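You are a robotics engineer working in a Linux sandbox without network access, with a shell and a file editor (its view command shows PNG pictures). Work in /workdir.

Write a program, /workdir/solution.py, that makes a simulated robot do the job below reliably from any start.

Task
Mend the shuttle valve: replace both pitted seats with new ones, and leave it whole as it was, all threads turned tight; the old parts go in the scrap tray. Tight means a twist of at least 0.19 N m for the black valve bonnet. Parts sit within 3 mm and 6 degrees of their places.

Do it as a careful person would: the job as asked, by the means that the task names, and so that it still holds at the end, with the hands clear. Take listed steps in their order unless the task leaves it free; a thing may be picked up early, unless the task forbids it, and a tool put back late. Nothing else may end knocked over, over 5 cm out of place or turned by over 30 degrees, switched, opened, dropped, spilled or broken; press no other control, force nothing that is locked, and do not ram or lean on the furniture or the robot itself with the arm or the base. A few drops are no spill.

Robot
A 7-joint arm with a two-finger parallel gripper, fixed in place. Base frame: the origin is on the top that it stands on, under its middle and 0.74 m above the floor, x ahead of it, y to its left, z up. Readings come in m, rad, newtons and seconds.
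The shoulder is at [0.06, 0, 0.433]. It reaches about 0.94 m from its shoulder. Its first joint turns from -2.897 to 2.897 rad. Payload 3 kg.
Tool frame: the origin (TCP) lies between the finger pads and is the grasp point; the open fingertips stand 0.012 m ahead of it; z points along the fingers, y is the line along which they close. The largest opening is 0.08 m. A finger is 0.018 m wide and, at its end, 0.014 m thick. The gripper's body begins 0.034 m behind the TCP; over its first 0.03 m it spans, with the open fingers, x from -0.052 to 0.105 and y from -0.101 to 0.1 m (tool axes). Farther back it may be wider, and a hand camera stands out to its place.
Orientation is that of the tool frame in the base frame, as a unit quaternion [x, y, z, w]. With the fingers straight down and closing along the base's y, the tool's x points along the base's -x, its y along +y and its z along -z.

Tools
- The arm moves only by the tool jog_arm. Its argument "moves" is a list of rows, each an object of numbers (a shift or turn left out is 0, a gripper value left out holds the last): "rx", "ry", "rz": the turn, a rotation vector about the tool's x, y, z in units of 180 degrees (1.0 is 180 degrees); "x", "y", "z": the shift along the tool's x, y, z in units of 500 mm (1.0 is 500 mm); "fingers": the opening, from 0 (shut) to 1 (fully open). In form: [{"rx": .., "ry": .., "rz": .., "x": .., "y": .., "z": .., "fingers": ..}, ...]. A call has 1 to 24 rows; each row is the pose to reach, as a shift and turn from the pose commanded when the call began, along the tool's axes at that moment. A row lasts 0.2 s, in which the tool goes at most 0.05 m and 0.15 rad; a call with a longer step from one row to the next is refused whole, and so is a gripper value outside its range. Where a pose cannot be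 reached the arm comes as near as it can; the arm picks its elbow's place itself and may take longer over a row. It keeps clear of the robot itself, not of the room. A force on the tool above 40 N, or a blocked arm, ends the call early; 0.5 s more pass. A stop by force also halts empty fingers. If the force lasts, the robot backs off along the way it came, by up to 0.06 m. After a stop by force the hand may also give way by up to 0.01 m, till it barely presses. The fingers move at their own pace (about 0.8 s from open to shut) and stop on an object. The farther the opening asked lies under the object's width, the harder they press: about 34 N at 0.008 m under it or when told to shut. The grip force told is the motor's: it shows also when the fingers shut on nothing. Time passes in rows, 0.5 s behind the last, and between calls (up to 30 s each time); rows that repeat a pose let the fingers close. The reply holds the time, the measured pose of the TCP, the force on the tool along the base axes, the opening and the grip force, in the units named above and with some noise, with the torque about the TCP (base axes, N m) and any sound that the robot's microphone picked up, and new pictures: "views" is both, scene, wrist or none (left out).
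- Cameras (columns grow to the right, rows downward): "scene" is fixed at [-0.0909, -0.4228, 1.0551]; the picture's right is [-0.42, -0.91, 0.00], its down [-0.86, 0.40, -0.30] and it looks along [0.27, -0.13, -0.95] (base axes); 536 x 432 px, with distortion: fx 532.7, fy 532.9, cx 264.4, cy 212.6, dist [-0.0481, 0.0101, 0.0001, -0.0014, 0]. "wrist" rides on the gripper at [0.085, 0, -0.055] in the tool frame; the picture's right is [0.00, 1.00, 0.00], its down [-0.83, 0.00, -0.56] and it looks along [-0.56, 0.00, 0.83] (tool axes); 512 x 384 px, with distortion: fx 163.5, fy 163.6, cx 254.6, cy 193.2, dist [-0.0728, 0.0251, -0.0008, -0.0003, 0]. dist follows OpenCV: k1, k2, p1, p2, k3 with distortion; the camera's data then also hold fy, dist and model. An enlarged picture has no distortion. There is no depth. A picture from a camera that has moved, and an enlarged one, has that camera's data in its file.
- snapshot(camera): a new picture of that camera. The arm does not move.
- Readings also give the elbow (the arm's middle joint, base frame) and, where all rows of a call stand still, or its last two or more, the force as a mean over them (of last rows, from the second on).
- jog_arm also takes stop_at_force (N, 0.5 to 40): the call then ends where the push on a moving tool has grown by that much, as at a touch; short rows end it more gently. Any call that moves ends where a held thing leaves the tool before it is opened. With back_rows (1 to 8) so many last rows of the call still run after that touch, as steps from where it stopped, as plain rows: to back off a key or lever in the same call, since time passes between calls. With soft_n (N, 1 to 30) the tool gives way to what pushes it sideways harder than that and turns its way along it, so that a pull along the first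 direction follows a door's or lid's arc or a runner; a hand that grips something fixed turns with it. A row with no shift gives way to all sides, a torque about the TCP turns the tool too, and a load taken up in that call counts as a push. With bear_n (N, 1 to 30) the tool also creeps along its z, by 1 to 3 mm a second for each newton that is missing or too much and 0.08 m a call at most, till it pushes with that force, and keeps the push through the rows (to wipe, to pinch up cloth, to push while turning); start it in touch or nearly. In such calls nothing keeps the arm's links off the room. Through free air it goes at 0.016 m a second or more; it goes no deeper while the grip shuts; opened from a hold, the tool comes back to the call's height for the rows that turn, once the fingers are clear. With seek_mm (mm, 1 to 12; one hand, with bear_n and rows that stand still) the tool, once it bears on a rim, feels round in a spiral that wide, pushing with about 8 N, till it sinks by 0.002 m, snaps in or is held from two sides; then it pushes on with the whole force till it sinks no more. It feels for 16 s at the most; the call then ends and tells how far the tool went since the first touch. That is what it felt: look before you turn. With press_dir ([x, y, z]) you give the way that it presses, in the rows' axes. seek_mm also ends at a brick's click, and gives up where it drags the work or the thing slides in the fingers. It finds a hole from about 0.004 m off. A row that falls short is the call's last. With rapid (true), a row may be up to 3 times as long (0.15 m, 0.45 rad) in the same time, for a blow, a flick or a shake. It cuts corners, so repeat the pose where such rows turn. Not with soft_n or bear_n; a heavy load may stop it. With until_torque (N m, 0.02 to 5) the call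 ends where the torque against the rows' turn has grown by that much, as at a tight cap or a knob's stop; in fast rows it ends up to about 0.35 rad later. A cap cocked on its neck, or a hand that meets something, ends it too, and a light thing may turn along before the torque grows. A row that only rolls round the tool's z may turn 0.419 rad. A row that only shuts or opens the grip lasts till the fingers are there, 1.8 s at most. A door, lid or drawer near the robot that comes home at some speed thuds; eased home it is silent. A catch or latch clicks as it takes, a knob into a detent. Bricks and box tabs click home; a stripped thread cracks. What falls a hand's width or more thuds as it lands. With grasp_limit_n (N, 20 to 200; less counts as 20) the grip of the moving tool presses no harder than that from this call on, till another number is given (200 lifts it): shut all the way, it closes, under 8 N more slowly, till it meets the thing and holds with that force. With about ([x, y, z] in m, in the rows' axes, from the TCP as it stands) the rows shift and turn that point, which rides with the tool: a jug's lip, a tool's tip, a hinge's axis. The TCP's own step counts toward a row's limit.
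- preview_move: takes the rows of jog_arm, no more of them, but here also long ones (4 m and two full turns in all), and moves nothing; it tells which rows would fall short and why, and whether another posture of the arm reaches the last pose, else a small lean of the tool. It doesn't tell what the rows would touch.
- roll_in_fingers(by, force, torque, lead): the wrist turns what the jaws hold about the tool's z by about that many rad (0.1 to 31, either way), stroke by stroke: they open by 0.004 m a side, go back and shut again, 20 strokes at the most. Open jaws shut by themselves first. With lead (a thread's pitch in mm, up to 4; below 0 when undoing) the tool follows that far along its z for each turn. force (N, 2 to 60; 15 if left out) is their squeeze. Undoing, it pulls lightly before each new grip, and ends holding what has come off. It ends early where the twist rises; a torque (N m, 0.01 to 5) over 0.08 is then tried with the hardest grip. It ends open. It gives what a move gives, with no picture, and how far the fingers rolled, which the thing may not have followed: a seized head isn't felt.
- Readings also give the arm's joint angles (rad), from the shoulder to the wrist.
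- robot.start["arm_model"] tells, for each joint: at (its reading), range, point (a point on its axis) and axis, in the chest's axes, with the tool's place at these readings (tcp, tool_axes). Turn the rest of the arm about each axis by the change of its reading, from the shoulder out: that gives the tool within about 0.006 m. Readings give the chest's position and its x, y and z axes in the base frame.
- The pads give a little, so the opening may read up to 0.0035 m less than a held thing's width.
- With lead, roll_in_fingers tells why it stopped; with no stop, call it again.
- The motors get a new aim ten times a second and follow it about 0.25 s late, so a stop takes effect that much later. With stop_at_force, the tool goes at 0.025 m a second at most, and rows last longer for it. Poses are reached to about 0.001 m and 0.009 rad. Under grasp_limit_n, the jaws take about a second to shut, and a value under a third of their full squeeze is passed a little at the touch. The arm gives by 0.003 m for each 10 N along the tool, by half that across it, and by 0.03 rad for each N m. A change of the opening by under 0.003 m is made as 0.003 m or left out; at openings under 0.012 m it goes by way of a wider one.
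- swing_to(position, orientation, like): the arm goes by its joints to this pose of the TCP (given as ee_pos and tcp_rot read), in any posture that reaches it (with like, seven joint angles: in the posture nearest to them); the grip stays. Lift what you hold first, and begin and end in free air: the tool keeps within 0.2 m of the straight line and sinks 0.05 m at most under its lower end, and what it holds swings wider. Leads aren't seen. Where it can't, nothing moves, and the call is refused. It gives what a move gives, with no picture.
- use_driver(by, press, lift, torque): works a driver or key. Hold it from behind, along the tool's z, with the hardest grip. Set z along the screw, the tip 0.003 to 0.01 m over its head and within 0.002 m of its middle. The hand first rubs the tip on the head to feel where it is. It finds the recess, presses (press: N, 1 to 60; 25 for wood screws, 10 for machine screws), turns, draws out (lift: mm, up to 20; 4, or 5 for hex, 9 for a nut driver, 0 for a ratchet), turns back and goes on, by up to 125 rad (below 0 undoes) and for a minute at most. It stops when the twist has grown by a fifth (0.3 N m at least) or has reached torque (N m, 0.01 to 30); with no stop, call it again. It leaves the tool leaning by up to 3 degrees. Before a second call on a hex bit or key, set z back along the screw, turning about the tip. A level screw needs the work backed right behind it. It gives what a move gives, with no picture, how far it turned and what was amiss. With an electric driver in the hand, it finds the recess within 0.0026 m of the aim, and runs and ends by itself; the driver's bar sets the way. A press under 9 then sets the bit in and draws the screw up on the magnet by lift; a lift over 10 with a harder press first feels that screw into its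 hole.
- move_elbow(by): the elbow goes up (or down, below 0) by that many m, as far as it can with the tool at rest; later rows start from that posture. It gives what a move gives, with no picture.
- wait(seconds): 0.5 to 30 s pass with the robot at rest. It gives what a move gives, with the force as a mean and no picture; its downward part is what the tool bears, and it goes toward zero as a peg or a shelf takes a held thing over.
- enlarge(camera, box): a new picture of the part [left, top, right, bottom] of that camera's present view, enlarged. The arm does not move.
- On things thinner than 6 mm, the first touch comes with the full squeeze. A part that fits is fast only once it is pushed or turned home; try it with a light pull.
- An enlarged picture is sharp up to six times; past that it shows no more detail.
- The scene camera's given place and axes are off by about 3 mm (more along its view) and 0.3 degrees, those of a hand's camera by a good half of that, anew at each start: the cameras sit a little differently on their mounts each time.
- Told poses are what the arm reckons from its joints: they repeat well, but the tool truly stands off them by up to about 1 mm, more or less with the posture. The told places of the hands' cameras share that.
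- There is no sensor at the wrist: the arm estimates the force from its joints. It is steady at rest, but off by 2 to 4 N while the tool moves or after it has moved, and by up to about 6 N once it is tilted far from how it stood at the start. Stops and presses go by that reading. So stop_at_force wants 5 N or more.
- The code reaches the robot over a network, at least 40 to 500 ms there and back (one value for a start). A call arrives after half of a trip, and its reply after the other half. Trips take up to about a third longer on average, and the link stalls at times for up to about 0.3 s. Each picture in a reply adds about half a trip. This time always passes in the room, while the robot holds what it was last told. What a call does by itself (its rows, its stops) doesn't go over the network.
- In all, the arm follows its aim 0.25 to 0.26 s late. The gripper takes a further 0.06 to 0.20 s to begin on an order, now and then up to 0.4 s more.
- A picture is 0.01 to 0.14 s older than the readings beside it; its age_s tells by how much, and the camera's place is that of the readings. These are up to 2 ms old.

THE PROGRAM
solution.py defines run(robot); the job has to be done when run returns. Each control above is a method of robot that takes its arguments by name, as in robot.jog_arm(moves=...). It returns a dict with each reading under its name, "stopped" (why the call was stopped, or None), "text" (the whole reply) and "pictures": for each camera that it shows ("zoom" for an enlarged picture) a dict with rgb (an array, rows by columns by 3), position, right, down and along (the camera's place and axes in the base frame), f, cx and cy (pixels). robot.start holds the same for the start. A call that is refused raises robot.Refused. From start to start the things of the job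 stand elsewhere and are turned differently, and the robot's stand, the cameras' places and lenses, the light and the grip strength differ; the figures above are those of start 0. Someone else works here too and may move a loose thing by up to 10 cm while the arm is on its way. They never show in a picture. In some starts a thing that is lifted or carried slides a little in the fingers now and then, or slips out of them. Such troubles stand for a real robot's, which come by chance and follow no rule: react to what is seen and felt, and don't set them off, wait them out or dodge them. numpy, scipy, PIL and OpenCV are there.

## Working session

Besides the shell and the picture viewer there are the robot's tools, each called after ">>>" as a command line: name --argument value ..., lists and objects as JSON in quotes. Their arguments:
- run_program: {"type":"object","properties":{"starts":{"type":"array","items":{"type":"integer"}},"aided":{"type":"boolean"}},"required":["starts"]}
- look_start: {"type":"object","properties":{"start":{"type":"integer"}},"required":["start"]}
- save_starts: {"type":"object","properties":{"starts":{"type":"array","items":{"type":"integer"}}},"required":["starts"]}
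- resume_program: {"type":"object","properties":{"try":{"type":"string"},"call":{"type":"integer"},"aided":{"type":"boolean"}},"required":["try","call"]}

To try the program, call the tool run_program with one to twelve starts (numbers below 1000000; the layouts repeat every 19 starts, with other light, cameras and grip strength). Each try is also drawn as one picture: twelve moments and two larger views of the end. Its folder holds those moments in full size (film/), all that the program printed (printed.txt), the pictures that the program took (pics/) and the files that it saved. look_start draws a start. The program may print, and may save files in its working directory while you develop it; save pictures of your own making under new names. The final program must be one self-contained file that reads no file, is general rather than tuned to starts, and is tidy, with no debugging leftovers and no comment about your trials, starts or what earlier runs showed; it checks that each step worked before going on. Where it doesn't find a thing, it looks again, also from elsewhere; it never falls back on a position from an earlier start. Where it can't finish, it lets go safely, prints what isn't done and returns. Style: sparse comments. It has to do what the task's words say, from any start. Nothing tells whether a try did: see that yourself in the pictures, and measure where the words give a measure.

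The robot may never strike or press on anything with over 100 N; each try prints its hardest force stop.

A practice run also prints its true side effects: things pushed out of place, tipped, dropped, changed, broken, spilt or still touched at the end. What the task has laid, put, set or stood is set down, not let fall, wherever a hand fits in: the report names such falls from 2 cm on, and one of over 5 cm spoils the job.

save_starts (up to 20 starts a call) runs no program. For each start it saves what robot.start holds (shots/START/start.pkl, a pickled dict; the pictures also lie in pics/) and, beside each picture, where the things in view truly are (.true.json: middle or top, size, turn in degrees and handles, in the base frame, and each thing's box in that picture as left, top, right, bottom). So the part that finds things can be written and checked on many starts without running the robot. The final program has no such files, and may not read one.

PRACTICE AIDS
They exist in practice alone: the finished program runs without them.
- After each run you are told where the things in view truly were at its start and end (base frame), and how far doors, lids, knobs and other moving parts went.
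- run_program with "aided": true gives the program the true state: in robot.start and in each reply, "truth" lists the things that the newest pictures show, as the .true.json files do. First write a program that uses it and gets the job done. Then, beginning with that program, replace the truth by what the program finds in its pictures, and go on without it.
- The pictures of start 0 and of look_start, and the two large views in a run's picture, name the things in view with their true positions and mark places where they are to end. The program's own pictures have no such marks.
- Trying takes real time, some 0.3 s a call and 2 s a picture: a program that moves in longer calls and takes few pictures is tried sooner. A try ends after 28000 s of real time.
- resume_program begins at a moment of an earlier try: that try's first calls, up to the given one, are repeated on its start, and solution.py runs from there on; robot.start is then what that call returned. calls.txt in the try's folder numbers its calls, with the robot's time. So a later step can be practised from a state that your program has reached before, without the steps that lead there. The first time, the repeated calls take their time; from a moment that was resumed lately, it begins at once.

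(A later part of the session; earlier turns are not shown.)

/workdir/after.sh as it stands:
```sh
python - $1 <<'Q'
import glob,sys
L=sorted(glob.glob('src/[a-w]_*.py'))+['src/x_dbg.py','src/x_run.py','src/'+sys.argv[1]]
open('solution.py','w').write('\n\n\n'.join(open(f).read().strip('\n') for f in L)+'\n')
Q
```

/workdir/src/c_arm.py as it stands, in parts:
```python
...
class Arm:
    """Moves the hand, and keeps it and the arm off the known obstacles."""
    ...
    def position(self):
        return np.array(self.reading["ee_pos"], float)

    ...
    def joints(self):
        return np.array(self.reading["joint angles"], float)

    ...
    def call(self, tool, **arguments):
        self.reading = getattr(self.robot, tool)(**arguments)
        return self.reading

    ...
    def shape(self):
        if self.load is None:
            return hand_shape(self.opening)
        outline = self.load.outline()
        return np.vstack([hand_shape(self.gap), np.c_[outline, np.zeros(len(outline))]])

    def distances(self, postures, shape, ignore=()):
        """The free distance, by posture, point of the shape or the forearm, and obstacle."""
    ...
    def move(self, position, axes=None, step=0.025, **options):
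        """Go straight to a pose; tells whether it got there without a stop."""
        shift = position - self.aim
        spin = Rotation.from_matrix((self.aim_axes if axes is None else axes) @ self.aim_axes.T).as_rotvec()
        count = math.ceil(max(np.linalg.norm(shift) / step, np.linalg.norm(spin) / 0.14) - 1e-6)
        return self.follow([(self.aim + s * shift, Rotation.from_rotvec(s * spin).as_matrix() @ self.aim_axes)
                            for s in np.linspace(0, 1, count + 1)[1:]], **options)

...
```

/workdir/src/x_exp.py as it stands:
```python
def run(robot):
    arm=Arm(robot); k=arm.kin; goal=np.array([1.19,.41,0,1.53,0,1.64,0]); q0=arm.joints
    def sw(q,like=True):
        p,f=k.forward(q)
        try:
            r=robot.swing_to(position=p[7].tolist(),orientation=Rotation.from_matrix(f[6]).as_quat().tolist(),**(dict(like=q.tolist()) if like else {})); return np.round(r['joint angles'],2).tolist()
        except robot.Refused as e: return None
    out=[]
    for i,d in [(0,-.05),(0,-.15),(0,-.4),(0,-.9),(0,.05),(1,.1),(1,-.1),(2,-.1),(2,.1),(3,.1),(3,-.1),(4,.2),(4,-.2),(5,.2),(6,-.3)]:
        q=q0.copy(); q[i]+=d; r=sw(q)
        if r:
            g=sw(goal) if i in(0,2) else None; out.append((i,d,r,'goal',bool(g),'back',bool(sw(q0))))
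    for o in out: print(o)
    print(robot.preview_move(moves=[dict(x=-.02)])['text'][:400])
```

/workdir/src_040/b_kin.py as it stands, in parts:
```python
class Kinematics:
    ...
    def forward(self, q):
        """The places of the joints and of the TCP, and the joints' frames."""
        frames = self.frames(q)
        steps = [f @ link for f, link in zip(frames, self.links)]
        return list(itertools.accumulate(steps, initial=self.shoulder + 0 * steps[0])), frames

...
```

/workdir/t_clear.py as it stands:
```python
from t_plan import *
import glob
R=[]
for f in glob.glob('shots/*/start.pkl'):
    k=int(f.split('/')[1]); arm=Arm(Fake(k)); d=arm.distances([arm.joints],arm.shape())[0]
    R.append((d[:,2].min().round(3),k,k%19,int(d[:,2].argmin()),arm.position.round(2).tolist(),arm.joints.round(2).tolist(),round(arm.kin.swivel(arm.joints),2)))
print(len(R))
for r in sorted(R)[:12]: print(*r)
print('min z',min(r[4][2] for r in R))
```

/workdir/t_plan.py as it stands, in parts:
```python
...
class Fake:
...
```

```bash
cd /workdir && export OMP_NUM_THREADS=1 OPENBLAS_NUM_THREADS=1; python t_clear.py
```

```text
81
-0.09 320 16 136 [-0.16, 0.34, 0.43] [1.25, -0.61, 0.81, 2.48, 0.47, 1.15, 1.76] 0.51
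-0.038 438 1 133 [-0.13, 0.47, 0.42] [1.01, -0.19, 0.91, 2.23, 0.18, 1.03, 1.82] 0.17
-0.03 434 16 133 [-0.07, 0.44, 0.39] [1.05, -0.31, 0.78, 2.41, 0.26, 0.96, 1.65] 0.23
-0.028 662 16 130 [-0.18, 0.52, 0.39] [2.2, 0.1, -0.19, 2.04, 0.02, 1.0, 1.99] 0.02
-0.024 514 1 133 [-0.01, 0.41, 0.35] [0.86, -0.42, 0.88, 2.57, 0.42, 0.89, 1.42] 0.34
-0.02 776 16 133 [-0.07, 0.41, 0.37] [1.3, -0.31, 0.57, 2.54, 0.22, 0.88, 1.71] 0.18
-0.019 16 16 133 [-0.09, 0.4, 0.35] [1.49, -0.26, 0.44, 2.57, 0.15, 0.81, 1.82] 0.12
-0.017 590 1 136 [-0.07, 0.38, 0.4] [1.55, -0.44, 0.32, 2.57, 0.16, 0.99, 1.76] 0.16
-0.013 719 16 133 [-0.07, 0.4, 0.34] [1.38, -0.26, 0.5, 2.59, 0.18, 0.8, 1.75] 0.13
-0.012 814 16 133 [-0.06, 0.41, 0.34] [1.34, -0.27, 0.53, 2.59, 0.19, 0.8, 1.72] 0.14
-0.004 400 1 133 [0.0, 0.42, 0.38] [1.01, -0.39, 0.69, 2.51, 0.29, 0.96, 1.48] 0.27
0.003 436 18 130 [-0.04, 0.48, 0.4] [0.87, -0.19, 0.87, 2.3, 0.18, 0.97, 1.63] 0.16
min z 0.32
```

```bash
cd /workdir && cat > src/x_exp.py <<'P'
def run(robot):
    arm=Arm(robot); k=arm.kin; goal=np.array([1.19,.41,0,1.53,0,1.64,0]); q0=arm.joints
    def st(tag): print(tag,arm.position.round(2),arm.joints.round(2),arm.distances([arm.joints],arm.shape()).min((0,1))[2].round(3))
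    def sw(q):
        p,f=k.forward(q)
        try:
            arm.call('swing_to',position=p[7].tolist(),orientation=Rotation.from_matrix(f[6]).as_quat().tolist(),like=q.tolist()); st('swing'); return True
        except robot.Refused as e: print('refused',p[7].round(2),e); return False
    try: arm.move(arm.aim+np.array([-.2,.04,.1]))
    except Trouble as e: print(e)
    st('jog')
    ok=True
    for q in (np.array([2.85,-.2,.3,.8,0,1.34,q0[6]]),np.array([1.2,-.2,0,.8,0,1.34,q0[6]]),goal):
        a=arm.joints
        for t in (1/3,2/3,1): sw(a+t*(q-a))
P
./after.sh x_exp.py; python - <<'P'
from t_plan import *
arm=Arm(Fake(320))
for q2,q4 in((-.2,.8),(-.3,.8),(-.5,1.),(-.6,1.2),(-.8,1.5)):
    Q=np.array([[q1,q2,0,q4,0,1.34,1.7] for q1 in np.linspace(1.2,2.85,20)]); p=arm.kin.forward(Q[0])[0]
    print(q2,q4,p[7].round(2),arm.distances(Q,arm.shape()).min((0,1)).round(3))
P
```

```text
-0.2 0.8 [0.2  0.36 1.13] [ 0.691  0.591 -0.091]
-0.3 0.8 [0.18 0.3  1.17] [ 0.691  0.591 -0.035]
-0.5 1.0 [0.15 0.24 1.16] [ 0.682  0.582 -0.028]
-0.6 1.2 [0.16 0.25 1.11] [ 0.672  0.572 -0.03 ]
-0.8 1.5 [0.15 0.22 1.04] [ 0.644  0.544 -0.028]
```

```bash
cd /workdir && python - <<'P'
from t_plan import *
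arm=Arm(Fake(320)); print(arm.kin.low.round(2),arm.kin.high.round(2))
for q2,q4,q6 in((-.3,.8,0),(-.35,.9,-.3),(-.4,1.,-.3),(-.6,1.3,-.4)):
    Q=np.array([[q1,q2,0,q4,0,q6,1.7] for q1 in np.linspace(1.2,2.85,20)]); p=arm.kin.forward(Q[0])[0]
    print(q2,q4,q6,p[7].round(2),arm.distances(Q,arm.shape()).min((0,1)).round(3))
P
sed -i 's/for q in (np.array.*goal):/for q in (np.array([2.85,-.4,0,1.,0,-.3,q0[6]]),np.array([1.2,-.4,0,1.,0,-.3,q0[6]]),goal):/' src/x_exp.py; ./after.sh x_exp.py
```

```text
[-2.86 -1.73 -2.86  0.1  -2.86 -0.58 -3.65] [2.86 1.73 2.86 3.04 2.86 3.12 2.08]
-0.3 0.8 0 [0.1  0.11 1.36] [0.691 0.591 0.038]
-0.35 0.9 -0.3 [0.08 0.06 1.35] [0.69  0.59  0.062]
-0.4 1.0 -0.3 [0.09 0.07 1.34] [0.688 0.588 0.06 ]
-0.6 1.3 -0.4 [0.08 0.05 1.31] [0.672 0.572 0.084]
```

>>> run_program --starts '[320]' --aided true

```text
start 320: the program ran to its end; ended at 23 s after 10 calls; force stops 0; side effects: none; picture: runs/051_start320/film.png
truly, at the start (base frame, m): new seat middle [0.125, 0.788, 0.011], turned -47.0 degrees; new seat middle [0.18, 0.487, 0.011], turned -22.0 degrees; black valve bonnet middle [0.145, 0.36, 0.099], turned -90.0 degrees; red bonnet cap middle [0.145, 0.36, 0.139], turned -90.0 degrees; scrap tray top [0.298, 0.634, 0.004], turned -174.0 degrees
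truly, at the end (base frame, m): new seat middle [0.125, 0.788, 0.011], turned -47.0 degrees; new seat middle [0.18, 0.487, 0.011], turned -22.0 degrees; black valve bonnet middle [0.145, 0.36, 0.099], turned -90.0 degrees; red bonnet cap middle [0.145, 0.36, 0.139], turned -90.0 degrees; scrap tray top [0.298, 0.634, 0.004], turned -174.0 degrees; scrap tray middle [0.298, 0.634, 0.014], turned -174.0 degrees; shuttle valve leaflet middle [0.57, 0.492, 0.133], turned -93.0 degrees
jog [-0.36  0.38  0.53] [ 0.41 -1.18  1.18  1.69  1.11  1.89  1.71] -0.017
swing [-0.44  0.13  0.94] [ 1.22 -0.93  0.78  1.46  0.74  1.16  1.73] 0.091
swing [-0.2  -0.02  1.26] [ 2.   -0.67  0.39  1.23  0.43  0.44  1.71] 0.114
swing [-0.02  0.02  1.34] [ 2.87 -0.4   0.01  1.    0.05 -0.3   1.67] 0.061
swing [0.01 0.06 1.34] [ 2.34 -0.4   0.04  1.    0.13 -0.3   1.57] 0.069
swing [0.05 0.08 1.34] [ 1.83 -0.4   0.05  0.99  0.19 -0.29  1.46] 0.064
swing [0.09 0.07 1.34] [ 1.32 -0.4   0.07  0.98  0.26 -0.3   1.35] 0.069
swing [0.19 0.5  1.15] [ 1.33 -0.13 -0.01  1.17  0.16  0.35  0.9 ] 0.1
swing [0.27 0.67 0.74] [1.23 0.14 0.03 1.36 0.09 0.98 0.44] 0.11
swing [0.28 0.54 0.4 ] [ 1.13  0.41  0.08  1.54 -0.02  1.63  0.02] 0.151
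```

```bash
cd /workdir && ls src && wc -l src/*.py && cat src/c_arm.py && cat src/x_exp.py && cat build.sh
```

```text
a_head.py
b_kin.py
c_arm.py
d_pic.py
e_parts.py
f_cue.py
f_eye.py
g_bench.py
h_job.py
x_after.py
x_aided.py
x_collect.py
x_dbg.py
x_exp.py
x_inject.py
x_probe.py
x_run.py
    88 src/a_head.py
   104 src/b_kin.py
   263 src/c_arm.py
   267 src/d_pic.py
    31 src/e_parts.py
    99 src/f_cue.py
    77 src/f_eye.py
   327 src/g_bench.py
   529 src/h_job.py
    10 src/x_after.py
    58 src/x_aided.py
    66 src/x_collect.py
    24 src/x_dbg.py
    15 src/x_exp.py
    31 src/x_inject.py
    17 src/x_probe.py
    33 src/x_run.py
  2039 total
class Stance:
    """A way to hold the hand over a place: its yaw, lean and last joint."""

    def __init__(self, yaw, lean, q7):
        self.yaw, self.lean, self.q7 = yaw, lean, q7
        self.axes = tool_axes(yaw, lean)

    def turned(self, angle):
        return Stance(self.yaw + angle, self.lean, self.q7 - angle)


class Arm:
    """Moves the hand, and keeps it and the arm off the known obstacles."""

    def __init__(self, robot):
        self.robot = robot
        self.reading = robot.start
        self.kin = Kinematics(robot.start)
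        self.aim, self.aim_axes = self.position, self.axes
        self.opening = self.width = self.gap
        self.load = None
        self.room = {
            "bench": Solid.level(0.0),
            "stand": Solid.box((0, 0), 0.0, (-0.2, 0.152), (-0.138, 0.223), 0.1),
            "mast": Solid.post((-0.16, 0.17), 0.035, 2.0),
        }

    @property
    def position(self):
        return np.array(self.reading["ee_pos"], float)

    @property
    def axes(self):
        return Rotation.from_quat(self.reading["tcp_rot"]).as_matrix()

    @property
    def yaw(self):
        return math.atan2(*self.axes[1::-1, 0])

    @property
    def joints(self):
        return np.array(self.reading["joint angles"], float)

    @property
    def gap(self):
        return self.reading["finger_gap"]

    @property
    def held(self):
        """The load's pose in the room."""
        return self.load.moved(self.position, self.axes)

    def hold(self, pose):
        self.load = pose.moved(-self.position).moved(0.0, self.axes.T)

    def grips(self, width):
        self.width = width
        return -0.004 < self.gap - width < 0.0075

    def call(self, tool, **arguments):
        self.reading = getattr(self.robot, tool)(**arguments)
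        return self.reading

    def check_load(self):
        if self.load is None:
            return
        if self.reading["stopped"]:
            self.call("wait", seconds=0.5)
        if not self.grips(self.width):
            where, self.load = self.held.middle, None
            raise Lost(where)

    def shape(self):
        if self.load is None:
            return hand_shape(self.opening)
        outline = self.load.outline()
        return np.vstack([hand_shape(self.gap), np.c_[outline, np.zeros(len(outline))]])

    def distances(self, postures, shape, ignore=()):
        """The free distance, by posture, point of the shape or the forearm, and obstacle."""
        places, frames = self.kin.forward(np.asarray(postures))
        hand = places[7][:, None] + shape[:, :3] @ frames[6].transpose(0, 2, 1)
        elbow, wrist, across = places[3], places[5], frames[4][..., 1]
        links = [elbow + t * (wrist - elbow) + s * across for t in (0, 0.3, 0.55, 0.8, 1) for s in (-0.05, 0, 0.05)]
        points = np.concatenate([hand, np.stack(links, 1)], 1)
        radii = np.r_[shape[:, 3], np.full(len(links), 0.068)]
        solids = [solid for name, solid in self.room.items() if name not in ignore]
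        return np.stack([solid.distance(points) - radii for solid in solids], -1)

    def strain(self, postures, shape, ignore):
        """How awkward these postures are; infinite where they touch something."""
        free = self.distances(postures, shape, ignore).min(0)
        swivel = self.kin.swivel(postures[0])
        if free.min() <= 0 or swivel > 0.6:
            return math.inf
        comfort = np.where(shape[:, 3] < 0.002, 0.008, 0.035)
        comfort = np.r_[comfort, np.full(len(free) - len(shape), 0.035)]
        tight = max(1 - (free[:, 1:].min(1) / comfort).min(), 0)
        limits = max(1 - self.kin.margin(postures).min() / 0.2, 0)
        stretched = max(0.9 - postures[:, 3].min(), 0)
        wound = max(np.abs(postures[:, 6] + 0.8).max() - 1.5, 0)
        return 8 * tight ** 2 + 5 * limits ** 2 + 20 * stretched + 2 * wound ** 2 + 4 * swivel

    def stances(self, points, shape, yaws=YAWS, leans=(0.0,), ignore=(), turns=(0.0,)):
        """Cost and stance, best first, of the ways to reach all points(axes), also when turned."""
        found = []
        for lean, swivels in itertools.product(leans, ((0.0,), (-0.25, 0.25, -0.5, 0.5), (-0.75, 0.75))):
            price = 20 * abs(lean - leans[0])
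            if found and min(cost for cost, _ in found) < price + 1:
                continue
            for yaw, swivel in itertools.product(yaws, swivels):
                places = points(tool_axes(yaw, lean))
                stance = Stance(yaw, lean, wrap(self.kin.azimuth(places[0]) - yaw + math.pi + swivel + 0.8) - 0.8)
                postures = []
                for place, turned in itertools.product(places, map(stance.turned, turns)):
                    postures.append(self.kin.inverse(place, turned.axes, turned.q7, postures[-1] if postures else None))
                    if postures[-1] is None:
                        break
                else:
                    cost = self.strain(np.array(postures), shape, ignore) + 0.1 * abs(stance.q7 - self.joints[6])
                    found += [(price + cost, stance)] if cost < math.inf else []
        return sorted(found, key=lambda item: item[0])

    def stance(self, points, shape, **options):
        found = self.stances(points, shape, **options)
        if not found:
            raise Trouble("the hand cannot get there")
        return found[0][1]

    def ladder(self, posture):
        """Like postures, each with the hand higher, up to a plain one over the same part of the bench."""
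        rungs = [posture]
        while True:
            last = rungs[-1]
            places, frames = self.kin.forward(last)
            outward = unit(flat(places[7] - self.kin.shoulder))
            options = [self.kin.inverse(places[7] + 0.06 * UP + shift * outward, frames[6], last[6] + roll, last)
                       for shift in (0, 0.03, -0.03, 0.06) for roll in span(0.9, 0.3)]
            options = [q for q in options if q is not None and self.kin.margin(q) > min(self.kin.margin(last), 0.1)]
            if places[7][2] > 0.36 or not options:
                return rungs + [np.array([self.kin.azimuth(places[7]), 0.05, 0, 1.75, 0, 1.34, last[6]])]
            free = np.min([self.distances(qs, self.shape()).min((1, 2)) for qs in np.linspace(last, options, 5)[1:]], 0)
            tight = np.maximum(0.02 - free, 0)
            costs = [np.abs(q - last).sum() + 8 * self.kin.swivel(q) for q in options] + 100 * tight
            rungs.append(options[costs.argmin()])

    def route(self, goal):
        """The postures of the shortest way to the goal by straight joint moves, clear of the room."""
        start, shape = self.joints, self.shape()
        ends = self.distances([start, goal], shape).min((0, 1))

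        def clear(a, b, room):
            wanted = np.minimum(ends - 0.005, room)
            wanted[0] = min(ends[0] - 0.02, CARRY_HEIGHT - 0.01)
            path = np.linspace(a, b, 3 + int(np.abs(b - a).max() / 0.04))
            return (self.distances(path, shape).min((0, 1)) >= wanted).all()

        def length(way):
            return (1 + np.abs(np.diff(way, axis=0)).max(1)).sum()

        for room in (0.035, 0.02, 0.01):
            ways = [[start]]
            for node in [goal] if clear(start, goal, room) else self.ladder(start)[1:] + self.ladder(goal)[::-1]:
                longer = sorted(([*way, node] for way in ways), key=length)
                ways += itertools.islice((way for way in longer if clear(*way[-2:], room)), 1)
            if ways[-1][-1] is goal:
                legs = zip(ways[-1], ways[-1][1:])
                return np.vstack([np.linspace(a, b, 2 + int(np.abs(b - a)[:6].max() / 1.1))[1:] for a, b in legs])
        raise Trouble("there is no clear way for the arm")

    def travel(self, position, stance):
        goal = self.kin.inverse(position, stance.axes, stance.q7)
        if goal is None:
            raise Trouble("the place is out of reach")
        route = self.route(goal)
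        for _ in range(16):
            posture, *route = route
            if not route:
                self.swing(position, stance.axes, goal)
                self.call("wait", seconds=0.5)
                return self.check_load()
            places, frames = self.kin.forward(posture)
            self.swing(places[7], frames[6], posture)
            if np.abs(self.joints - posture).max() > 0.25:
                route = self.route(goal)
        raise Trouble("the arm does not find its way")

    def swing(self, position, axes, posture):
        """Go by the joints; where that is refused, lead the hand along the same way."""
        try:
            self.call("swing_to", position=position.tolist(), like=posture.tolist(),
                      orientation=Rotation.from_matrix(axes).as_quat().tolist())
        except self.robot.Refused:
            count = 3 + int(np.abs(posture - self.joints) @ (25, 25, 15, 15, 9, 9, 9))
            places, frames = self.kin.forward(np.linspace(self.joints, posture, count)[1:-1])
            if not self.follow([*zip(places[7], frames[6]), (position, axes)]):
                raise Trouble("the hand has met something") from None
            return
        arrived = not self.reading["stopped"] and np.linalg.norm(self.position - position) < 0.005
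        self.aim, self.aim_axes = (position, axes) if arrived else (self.position, self.axes)
        self.check_load()
        if not arrived:
            raise Trouble("the arm was held up on its way")

    def play(self, path, **options):
        """Run rows of (position, axes, opening); tells whether they ran without a stop."""
        rows = []
        for position, axes, opening in path:
            shift = self.aim_axes.T @ (position - self.aim) / 0.5
            spin = Rotation.from_matrix(self.aim_axes.T @ axes).as_rotvec() / math.pi
            values = np.round(np.r_[shift, spin, np.clip(opening / FULL_OPEN, 0, 1)], 7).tolist()
            rows.append(dict(zip(("x", "y", "z", "rx", "ry", "rz", "fingers"), values)))
        origin, way = self.aim, unit(path[-1][0] - self.aim)
        reading = self.call("jog_arm", moves=rows, **options)
        stop, short = reading["stopped"], "out of reach" in reading["text"]
        self.aim, self.aim_axes, self.opening = path[-1]
        if stop and "row's line" in stop:
            self.aim = origin + way * (way @ (self.position - origin))
        elif stop or short:
            self.aim, self.aim_axes = self.position, self.axes
        self.check_load()
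        if short:
            raise Trouble("the arm cannot follow")
        return not stop

    def follow(self, poses, **options):
        path = [(*pose, self.opening) for pose in poses]
        return all(self.play(path[i:i + 24], **options) for i in range(0, len(path), 24))

    def move(self, position, axes=None, step=0.025, **options):
        """Go straight to a pose; tells whether it got there without a stop."""
        shift = position - self.aim
        spin = Rotation.from_matrix((self.aim_axes if axes is None else axes) @ self.aim_axes.T).as_rotvec()
        count = math.ceil(max(np.linalg.norm(shift) / step, np.linalg.norm(spin) / 0.14) - 1e-6)
        return self.follow([(self.aim + s * shift, Rotation.from_rotvec(s * spin).as_matrix() @ self.aim_axes)
                            for s in np.linspace(0, 1, count + 1)[1:]], **options)

    def glide(self, position, axes=None, **options):
        if not self.move(position, axes, **options):
            raise Trouble("the hand has met something")

    def feel(self, position, force=6, **options):
        """Creep to a place; tells whether it was reached. A stop counts only if it comes again at once."""
        for _ in range(12):
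            if self.move(position, stop_at_force=force, **options):
                return True
            stopped_at = self.position
            self.glide(self.aim - 0.003 * unit(position - self.aim))
            if self.move(position, step=0.002, stop_at_force=force):
                return True
            if np.linalg.norm(self.position - stopped_at) < 0.002:
                break
        return False

    def seek(self):
        """Bear down lightly and feel round till the load sinks into its hole."""
        down = (-UP @ self.aim_axes).tolist()
        self.play([(self.aim, self.aim_axes, self.opening)] * 2, bear_n=8, seek_mm=2, press_dir=down)
        self.aim, self.aim_axes = self.position, self.axes

    def fingers(self, opening, **options):
        if options or opening != self.opening:
            self.play([(self.aim, self.aim_axes, opening)], **options)
def run(robot):
    arm=Arm(robot); k=arm.kin; goal=np.array([1.19,.41,0,1.53,0,1.64,0]); q0=arm.joints
    def st(tag): print(tag,arm.position.round(2),arm.joints.round(2),arm.distances([arm.joints],arm.shape()).min((0,1))[2].round(3))
    def sw(q):
        p,f=k.forward(q)
        try:
            arm.call('swing_to',position=p[7].tolist(),orientation=Rotation.from_matrix(f[6]).as_quat().tolist(),like=q.tolist()); st('swing'); return True
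        except robot.Refused as e: print('refused',p[7].round(2),e); return False
    try: arm.move(arm.aim+np.array([-.2,.04,.1]))
    except Trouble as e: print(e)
    st('jog')
    ok=True
    for q in (np.array([2.85,-.4,0,1.,0,-.3,q0[6]]),np.array([1.2,-.4,0,1.,0,-.3,q0[6]]),goal):
        a=arm.joints
        for t in (1/3,2/3,1): sw(a+t*(q-a))
#!/bin/bash
# build.sh aided | debug | final
cd /workdir
case $1 in
 inject) L="src/[a-w]_*.py src/x_dbg.py src/x_run.py src/x_inject.py";;
 debug) L="src/[a-w]_*.py src/x_dbg.py src/x_run.py";;
 final) L="src/[a-w]_*.py";;
esac
python - $L <<'P'
import sys
open('solution.py','w').write('\n\n\n'.join(open(f).read().strip('\n') for f in sys.argv[1:])+'\n')
P
python -c "import solution"
```

```bash
cd /workdir && cat src/g_bench.py
```

```text
class Thing:
    """A loose part: its pose if known, its last place, the places where it was sought, and the grasps that failed."""

    def __init__(self, name, part, colour):
        self.name, self.part, self.colour = name, part, colour
        self.pose = self.last = None
        self.sought, self.misses = [], 0


def colour_name(picture, pose):
    def pixels(points):
        covered = picture.rgb[silhouette(picture, points, 0)]
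        return covered + 8 if len(covered) else np.ones((1, 3))

    body = pixels(pose.outline())
    red, green, blue = np.median(body, 0)
    if pose.part is BONNET:
        cap = np.median(pixels(pose.world(np.vstack([ring(0.008, 0.085), ring(0.008, 0.093)]))), 0)
        return "black and red" if cap[0] > 1.5 * max(cap[1], red) else "other"
    if np.percentile(body[:, 1] ** 2 / body[:, 0] / body[:, 2], 80) > 1.35:
        return "brass"
    return "brown" if green > 1.2 * blue and red > 1.25 * green else "grey" if red < 1.4 * green else "other"


def postures(part, point):
    """The part on that point in each way that it may stand, lean or lie."""
    rings = [(0, 6), (9, 12), (90, 30)] if part is BONNET else [(0, 1), (25, 8), (48, 14), (70, 18), (90, 12)]
    whole = {0: math.pi / 3, 90: math.tau if part is BONNET else math.pi}
    return [resting(part, point, whole.get(tilt, math.tau) * i / count, math.radians(tilt))
            for tilt, count in rings for i in range(count)]


class Bench:
    """What is known of the things on the bench, and the looks that keep it true."""

    def __init__(self, arm, eyes):
        self.arm, self.eyes = arm, eyes
        self.bonnet = Thing("bonnet", BONNET, "black and red")
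        self.shuttle = Thing("shuttle", SHUTTLE, "brass")
        self.old = [Thing(f"old {level} seat", SEAT, "brown") for level in ("lower", "upper")]
        self.new = [Thing(f"new {level} seat", SEAT, "grey") for level in ("lower", "upper")]
        self.things = [self.bonnet, self.shuttle, *self.old, *self.new]
        self.body = self.neck = self.holder = self.tray = None
        self.ground, self.doubted = [np.zeros(3)], set()
        scene = eyes.scene
        self.centre = scene.position - scene.axes[2] * scene.position[2] / scene.axes[2, 2]

    def note(self, thing, pose):
        thing.pose = pose
        self.arm.room.pop(thing.name, None)
        if pose is not None:
            thing.last = pose.base
            self.arm.room[thing.name] = Solid.post(pose.middle, apart(pose.outline(), pose.middle).max(), pose.peak)

    def note_fixture(self, name, pose):
        for i, (corners, _, top) in enumerate(pose.part.prisms):
            self.arm.room[name, i] = Solid.box(pose.foot, pose.yaw, *np.sort(corners, 0)[[0, -1]].T, top)
        return pose

    def note_valve(self, body):
        self.body, self.neck = self.note_fixture("valve", body), Pose(NECK, body.at(BODY_TOP), body.axes)
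        self.arm.room["ports"] = Solid.box(body.foot, body.yaw, (-0.061, 0.061), (-0.012, 0.012), 0.048)
        self.arm.room["clamps"] = Solid.box(body.foot, body.yaw, (-0.068, 0.068), (-0.019, 0.019), 0.022)
        self.arm.room["neck"] = Solid.post(body.foot, NECK.radius, self.neck.peak)

    def note_tray(self, pose):
        carried = [thing for thing in self.things if self.tray and thing.pose and self.in_tray(thing.pose)]
        for thing in carried:
            turn = rot_z(math.remainder(pose.yaw - self.tray.yaw, math.pi))
            self.note(thing, thing.pose.moved(pose.foot - self.tray.foot, turn, self.tray.foot))
        self.tray = self.note_fixture("tray", pose)

    def stacked(self, point):
        """The names of the loose things that stand in line with that point."""
        return [thing.name for thing in self.things if thing.pose and apart(thing.pose.middle, point) < 0.006]

    def in_tray(self, pose):
        return (np.abs(self.tray.local(pose.middle)) < (0.062, 0.042, 0.025)).all()

    def on_bench(self, pose):
        return pose.base[2] < 0.02 and not self.in_tray(pose) and apart(pose.middle, self.holder.foot) > 0.01

    def poses(self):
        poses = [self.body, self.neck, self.holder, self.tray, *(thing.pose for thing in self.things)]
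        return [pose for pose in poses if pose]

    def screens(self, pose):
        """What may hide a part at that pose."""
        def same(other):
            close = np.linalg.norm(other.middle - pose.middle) < 0.015
            return other.part is pose.part and (close or pose.part.radius > 0.025)

        near = [other for other in self.poses() if apart(other.foot, pose.foot) < 0.13 and not same(other)]
        return near + [self.eyes.fingers()] + ([self.arm.held] if self.arm.load else [])

    def shows(self, pose, position, axes):
        """Whether the camera has a free line to the part when the hand stands so."""
        line = np.linspace(pose.middle, position + axes @ self.eyes.mount, 60)[3:]
        own = self.stacked(pose.middle)
        return all(solid.distance(line).min() > 0 for name, solid in self.arm.room.items() if name not in own)

    def settle(self, picture, pose, reach):
        """The pose that fits best near this one, turned about the upright."""
        step = min(0.0025 / apart(pose.outline(), pose.middle).max(), 0.11)
        turns = span(0.45 if pose.part is BONNET or pose.askew else 0.2 * bool(pose.part.prisms), step)
        freedoms = ANY_WAY if pose.askew else ON_LEVEL
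        return match(picture, [pose.turned(a) for a in turns], reach, freedoms, self.screens(pose))

    def sight(self, pose, reach=0.004):
        """Look at a part that should be near that pose; gives its pose or None."""
        picture = self.eyes.zoom(pose.middle, pose.part.size + reach + 0.006)
        found = self.settle(picture, pose, reach)
        return None if not found.sure else self.landed(found, picture) if found.lying else found

    def look_at_load(self):
        """Measure how the held part sits in the fingers; it may have slid or tipped."""
        arm = self.arm
        pose, (x, y, z) = arm.held.moved(-0.005 * UP), arm.axes.T
        picture = self.eyes.zoom(pose.middle, pose.part.size + 0.015)
        freedoms = shifting(0.001 * x, 0.0004 * y, 0.002 * z) + turning(0.03 * y, 0.005 * x, 0.005 * z)
        for reach, turns in ((0.016, span(0.4, 0.1)), (0.003, span(0.06, 0.03))):
            guesses = [pose.moved(0.0, Rotation.from_rotvec(a * y).as_matrix(), pose.middle) for a in turns]
            pose = match(picture, guesses, reach, freedoms, [self.eyes.fingers()], ways=(x, z))
        if pose.sure:
            arm.hold(pose)

    def is_bare(self, point):
        picture = self.eyes.zoom(point, 0.045)
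        disc = silhouette(picture, point + ring(0.032, 0), 0) & ~silhouette(picture, self.arm.held.outline(), 10)
        return (picture.contrast(2.0)[disc] > 0.1).sum() <= 0.01 * disc.sum()

    def free_spots(self, shunned):
        """Roomy points of the bench among the things that stand on it, the handiest first."""
        hull = ConvexHull(np.array(self.ground)[:, :2]).equations
        points = grid(span(0.9, 0.01), span(0.9, 0.01), [0.0])
        outside = (points[:, :2] @ hull[:, :2].T + hull[:, 2]).max(1)
        points, outside = points[outside < 0.025], outside[outside < 0.025]
        solids = [solid for name, solid in self.arm.room.items() if name != "bench"]
        free = np.min([solid.distance(points + 0.003 * UP) for solid in solids], 0)
        merit = np.minimum(free, 0.13) - 0.1 * apart(points, self.body.foot) - self.arm.kin.stretch(points) / 2
        merit -= 0.06 * (outside > 0) + 0.2 * (apart(points, shunned) < 0.05)
        spots = []
        for i in np.argsort(-merit):
            if len(spots) < 10 and free[i] > 0.045 and all(apart(points[i], spot) > 0.04 for spot in spots):
                spots.append(points[i])
        return spots

    def overviews(self, near, height=0.34):
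        """Wide pictures from over that point, and then from elsewhere."""
        arm = self.arm
        plans = [(near, 0, 0, height), (near, 0, 1.5, height), (near, 0, -1.5, height)] if near is not None else []
        plans += [(self.centre, aside, turn, 0.4) for turn in (0, 1.2, -1.2) for aside in (-0.25, 0.25)]
        for point, aside, turn, z in plans:
            azimuth, radius = arm.kin.azimuth(point) + aside, np.clip(apart(point, arm.kin.shoulder), 0.4, 0.62)
            place = flat(arm.kin.shoulder, z) + radius * rot_z(azimuth)[:, 0]
            ways = arm.stances(lambda axes: [place], arm.shape(), [azimuth + math.pi + turn], (0.45, 0.3, 0.15, 0))
            if ways:
                arm.travel(place, ways[0][1])
                yield self.eyes.overview()

    def find_fixture(self, name, part, marks, views):
        """Look from over the likeliest place, and then from elsewhere, till the part's edges show."""
        def likely():
            found = likely_places(views, marks, self.centre, 6)
            return [item for item in found if part is TRAY or apart(item[1], self.tray.foot) > 0.1][:2]

        for view in self.overviews(likely()[0][1] if views else self.tray.foot):
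            views.append(view)
            for score, place, yaw in likely():
                seen = self.sight(Pose(part, place, rot_z(yaw)), 0.02) if score > 0.4 else None
                if seen:
                    return seen
        raise Trouble(f"the {name} is not to be seen")

    def find_tray(self):
        self.note_tray(self.sight(self.tray, 0.015) or self.find_fixture("tray", TRAY, TRAY_MARKS, []))

    def find_holder(self):
        """The shuttle's holder is sought beside the valve."""
        guess = Pose(HOLDER, self.body.world(HOLDER_PLACE), self.body.axes)
        for _ in itertools.chain([None], self.overviews(guess.foot)):
            seen = self.sight(guess, 0.02) or self.sight(guess, 0.05)
            if seen:
                return self.note_fixture("holder", seen)
        raise Trouble("the shuttle's holder is not to be seen")

    def look_round(self):
        """Wide pictures from high up, till the camera is set right and the tall leaflet is found."""
        arm, eyes = self.arm, self.eyes
        views, calibrated, support = [Overview(eyes.scene, np.zeros(eyes.scene.rgb.shape[:2], bool))], False, 0.0
        arm.room["leaflet"] = Solid.level(LEAFLET_TOP[1] + 0.005)
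        for view in self.overviews(None):
            views.append(view)
            calibrated = calibrated or eyes.calibrate()
            if len(views) > 2:
                support, place, yaw = fit_leaflet(views, likely_places(views, LEAFLET_MARKS, self.centre, 6))
                if support > 0.32 and calibrated:
                    break
        if support < 0.25:
            raise Trouble("the leaflet that stands in the arm's way is not to be made out")
        face = (*unit(np.array([0, -LEAFLET_TOP[1], LEAFLET_TOP[0]])), 0.005)
        arm.room["leaflet"] = Solid.box(place, yaw, (-LEAFLET_HALF - 0.005, LEAFLET_HALF + 0.005),
                                        (-0.005, LEAFLET_DEPTH + 0.005), LEAFLET_TOP[1], [face])
        return views

    def survey(self):
        views = self.look_round()
        self.arm.room[self.bonnet.name] = Solid.level(BODY_TOP + BONNET.height)
        self.note_tray(self.find_fixture("tray", TRAY, TRAY_MARKS, views))
        self.note_valve(self.find_fixture("valve", BODY, VALVE_MARKS, views))
        self.note(self.bonnet, Pose(BONNET, self.neck.foot, self.body.axes))
        for thing, z in ((self.old[0], LOWER_SEAT_FOOT), (self.shuttle, SHUTTLE_FOOT), (self.old[1], UPPER_SEAT_FOOT)):
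            self.note(thing, Pose(thing.part, flat(self.neck.foot, z)))
        self.holder = self.find_holder()
        for seat in self.new:
            seat.last = self.holder.foot
            self.note(seat, self.search(seat))
            seat.sought.clear()
        self.ground += [self.body.foot, self.holder.foot, self.tray.foot, *(seat.last for seat in self.new)]

    def candidates(self, view, thing):
        """Points where the thing may rest, the likeliest first."""
        known = np.any([silhouette(view.picture, pose.outline()) for pose in self.poses()], 0)
        ranked = []
        for mask, price in ((~known, 0.0), (known, 0.25)):
            points, strength = view.spots(0.012, mask)
            rays = np.linspace(points, view.picture.position, 40)
            free = np.all([self.arm.room[name].distance(rays).min(0) > 0.008 for name in ("leaflet", "stand")], 0)
            free &= apart(points, self.arm.kin.shoulder) < 0.92
            cost = price + apart(points, thing.last) - np.minimum(strength, 0.15)
            cost += 0.2 * sum(apart(points, point) < 0.03 for point in thing.sought)
            ranked += zip(cost[free], points[free])
        found = [self.footing(point) for _, point in sorted(ranked, key=lambda item: item[0])[:14]]
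        levels = (SHUTTLE_FOOT, LOWER_SEAT_FOOT) if thing.part is SHUTTLE else (LOWER_SEAT_FOOT, UPPER_SEAT_FOOT)
        on_valve = [flat(self.neck.foot, z) for z in levels]
        if apart(thing.last, self.neck.foot) < 0.1:
            return found[:2] + on_valve + [self.footing(thing.last)] + found[2:]
        return found[:3] + [self.footing(thing.last)] + found[3:] + on_valve[:1]

    def identify(self, thing, point, reach):
        """Look whether the thing rests near that point in any posture; gives its likeliest pose or None."""
        part = thing.part

        def taken(points):
            twins = [other.pose for other in self.things if other.pose and other.part is part and other is not thing]
            return sum((np.linalg.norm(points - twin.middle, axis=-1) < 0.01 for twin in twins),
                       buried(points, [self.body, self.holder, self.tray], 0.003)) > 0

        guesses = postures(part, point)
        picture = self.eyes.zoom(guesses[0].middle, reach + 0.6 * part.height + 0.004)
        pose = match(picture, guesses, reach, ANY_WAY, self.screens(guesses[0]), keep=8, taken=taken)
        if pose.tilt > math.pi / 2 and part is not BONNET:
            pose = pose.flipped()
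        if not pose.askew:
            pose = resting(part, pose.base, pose.yaw)
        pose = self.landed(self.settle(picture, self.landed(pose, picture), 0.004), picture)
        free = not taken(np.vstack([pose.middle, pose.outline()])).any()
        borne = any(solid.distance(pose.base) < 0.007 for name, solid in self.arm.room.items() if name != thing.name)
        return pose if free and borne and pose.support > 0.3 and colour_name(picture, pose) == thing.colour else None

    def footing(self, point):
        """The point under this one on the bench, or on a low fixture that stands there."""
        column = flat(point) + np.outer(np.arange(0.0005, 0.02, 0.001), UP)
        return flat(point, 0.001 * buried(column, [self.body, self.holder, self.tray]).sum())

    def landed(self, pose, picture):
        """The pose, moved along the line of sight onto its footing if it is that low."""
        in_holder = pose.part is SHUTTLE and not pose.askew and apart(pose.middle, self.holder.foot) < 0.015
        ray, level = pose.middle - picture.position, HOLDER_FLOOR if in_holder else self.footing(pose.middle)[2]
        return pose.moved(ray * (level - pose.base[2]) / ray[2]) if in_holder or pose.base[2] < level + 0.006 else pose

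    def glimpses(self, view, thing):
        """The two likeliest poses of the thing as seen from high up; places already tried count for less."""
        def merit(pose):
            return pose.support - 0.15 * np.any([apart(pose.middle, point) < 0.02 for point in thing.sought])

        poses = []
        for point in self.candidates(view, thing):
            reach = 0.05 if thing.part is BONNET or point[2] > BODY_TOP else 0.02
            poses += filter(None, [self.identify(thing, point, reach)])
            if poses and merit(poses[-1]) > 0.5:
                break
        return sorted(poses, key=merit, reverse=True)[:2]

    def inspect(self, thing, pose):
        """The thing's pose as seen from close by, if the camera gets a free line to it."""
        arm = self.arm
        for height in (0.08, 0.15):
            hover = flat(pose.middle, max(pose.peak, 0.05) + height)
            for _, stance in arm.stances(lambda axes: [hover], arm.shape(), leans=(0, 0.3, 0.6)):
                if self.shows(pose, hover, stance.axes):
                    arm.travel(hover, stance)
                    seen = self.identify(thing, pose.base, 0.012)
                    return seen if seen and seen.sure else None
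        return pose if pose.sure else None

    def search(self, thing):
        """Find a thing whose place is not known; a weak likeness counts only if further looks show no better."""
        found = []
        for count, view in enumerate(self.overviews(thing.last)):
            for glimpse in self.glimpses(view, thing):
                thing.sought.append(glimpse.middle)
                found += filter(None, [self.inspect(thing, glimpse)])
                if found and found[-1].support > 0.5:
                    return found[-1]
            if found and count >= 2:
                return max(found, key=lambda pose: pose.support)
        raise Unseen(thing)

    def doubt(self, point):
        self.doubted |= {thing for thing in self.things if thing.pose and apart(thing.pose.middle, point) < 0.12}

    def lids(self, thing):
        """The loose things that rest on this one or enclose it."""
        return [other for other in self.things if other.pose.peak > thing.pose.peak
                and apart(other.pose.middle, thing.pose.middle) < 0.016]

    def review(self):
        """Find the things that are lost, and look again at those in doubt as soon as they show."""
        while True:
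            lost = [thing for thing in self.things if not thing.pose]
            due = lost or [thing for thing in self.things if thing in self.doubted and not self.lids(thing)]
            if not due:
                return
            self.arm.fingers(FULL_OPEN)
            self.doubted.discard(due[0])
            self.note(due[0], self.search(due[0]) if lost else self.inspect(due[0], due[0].pose))
```

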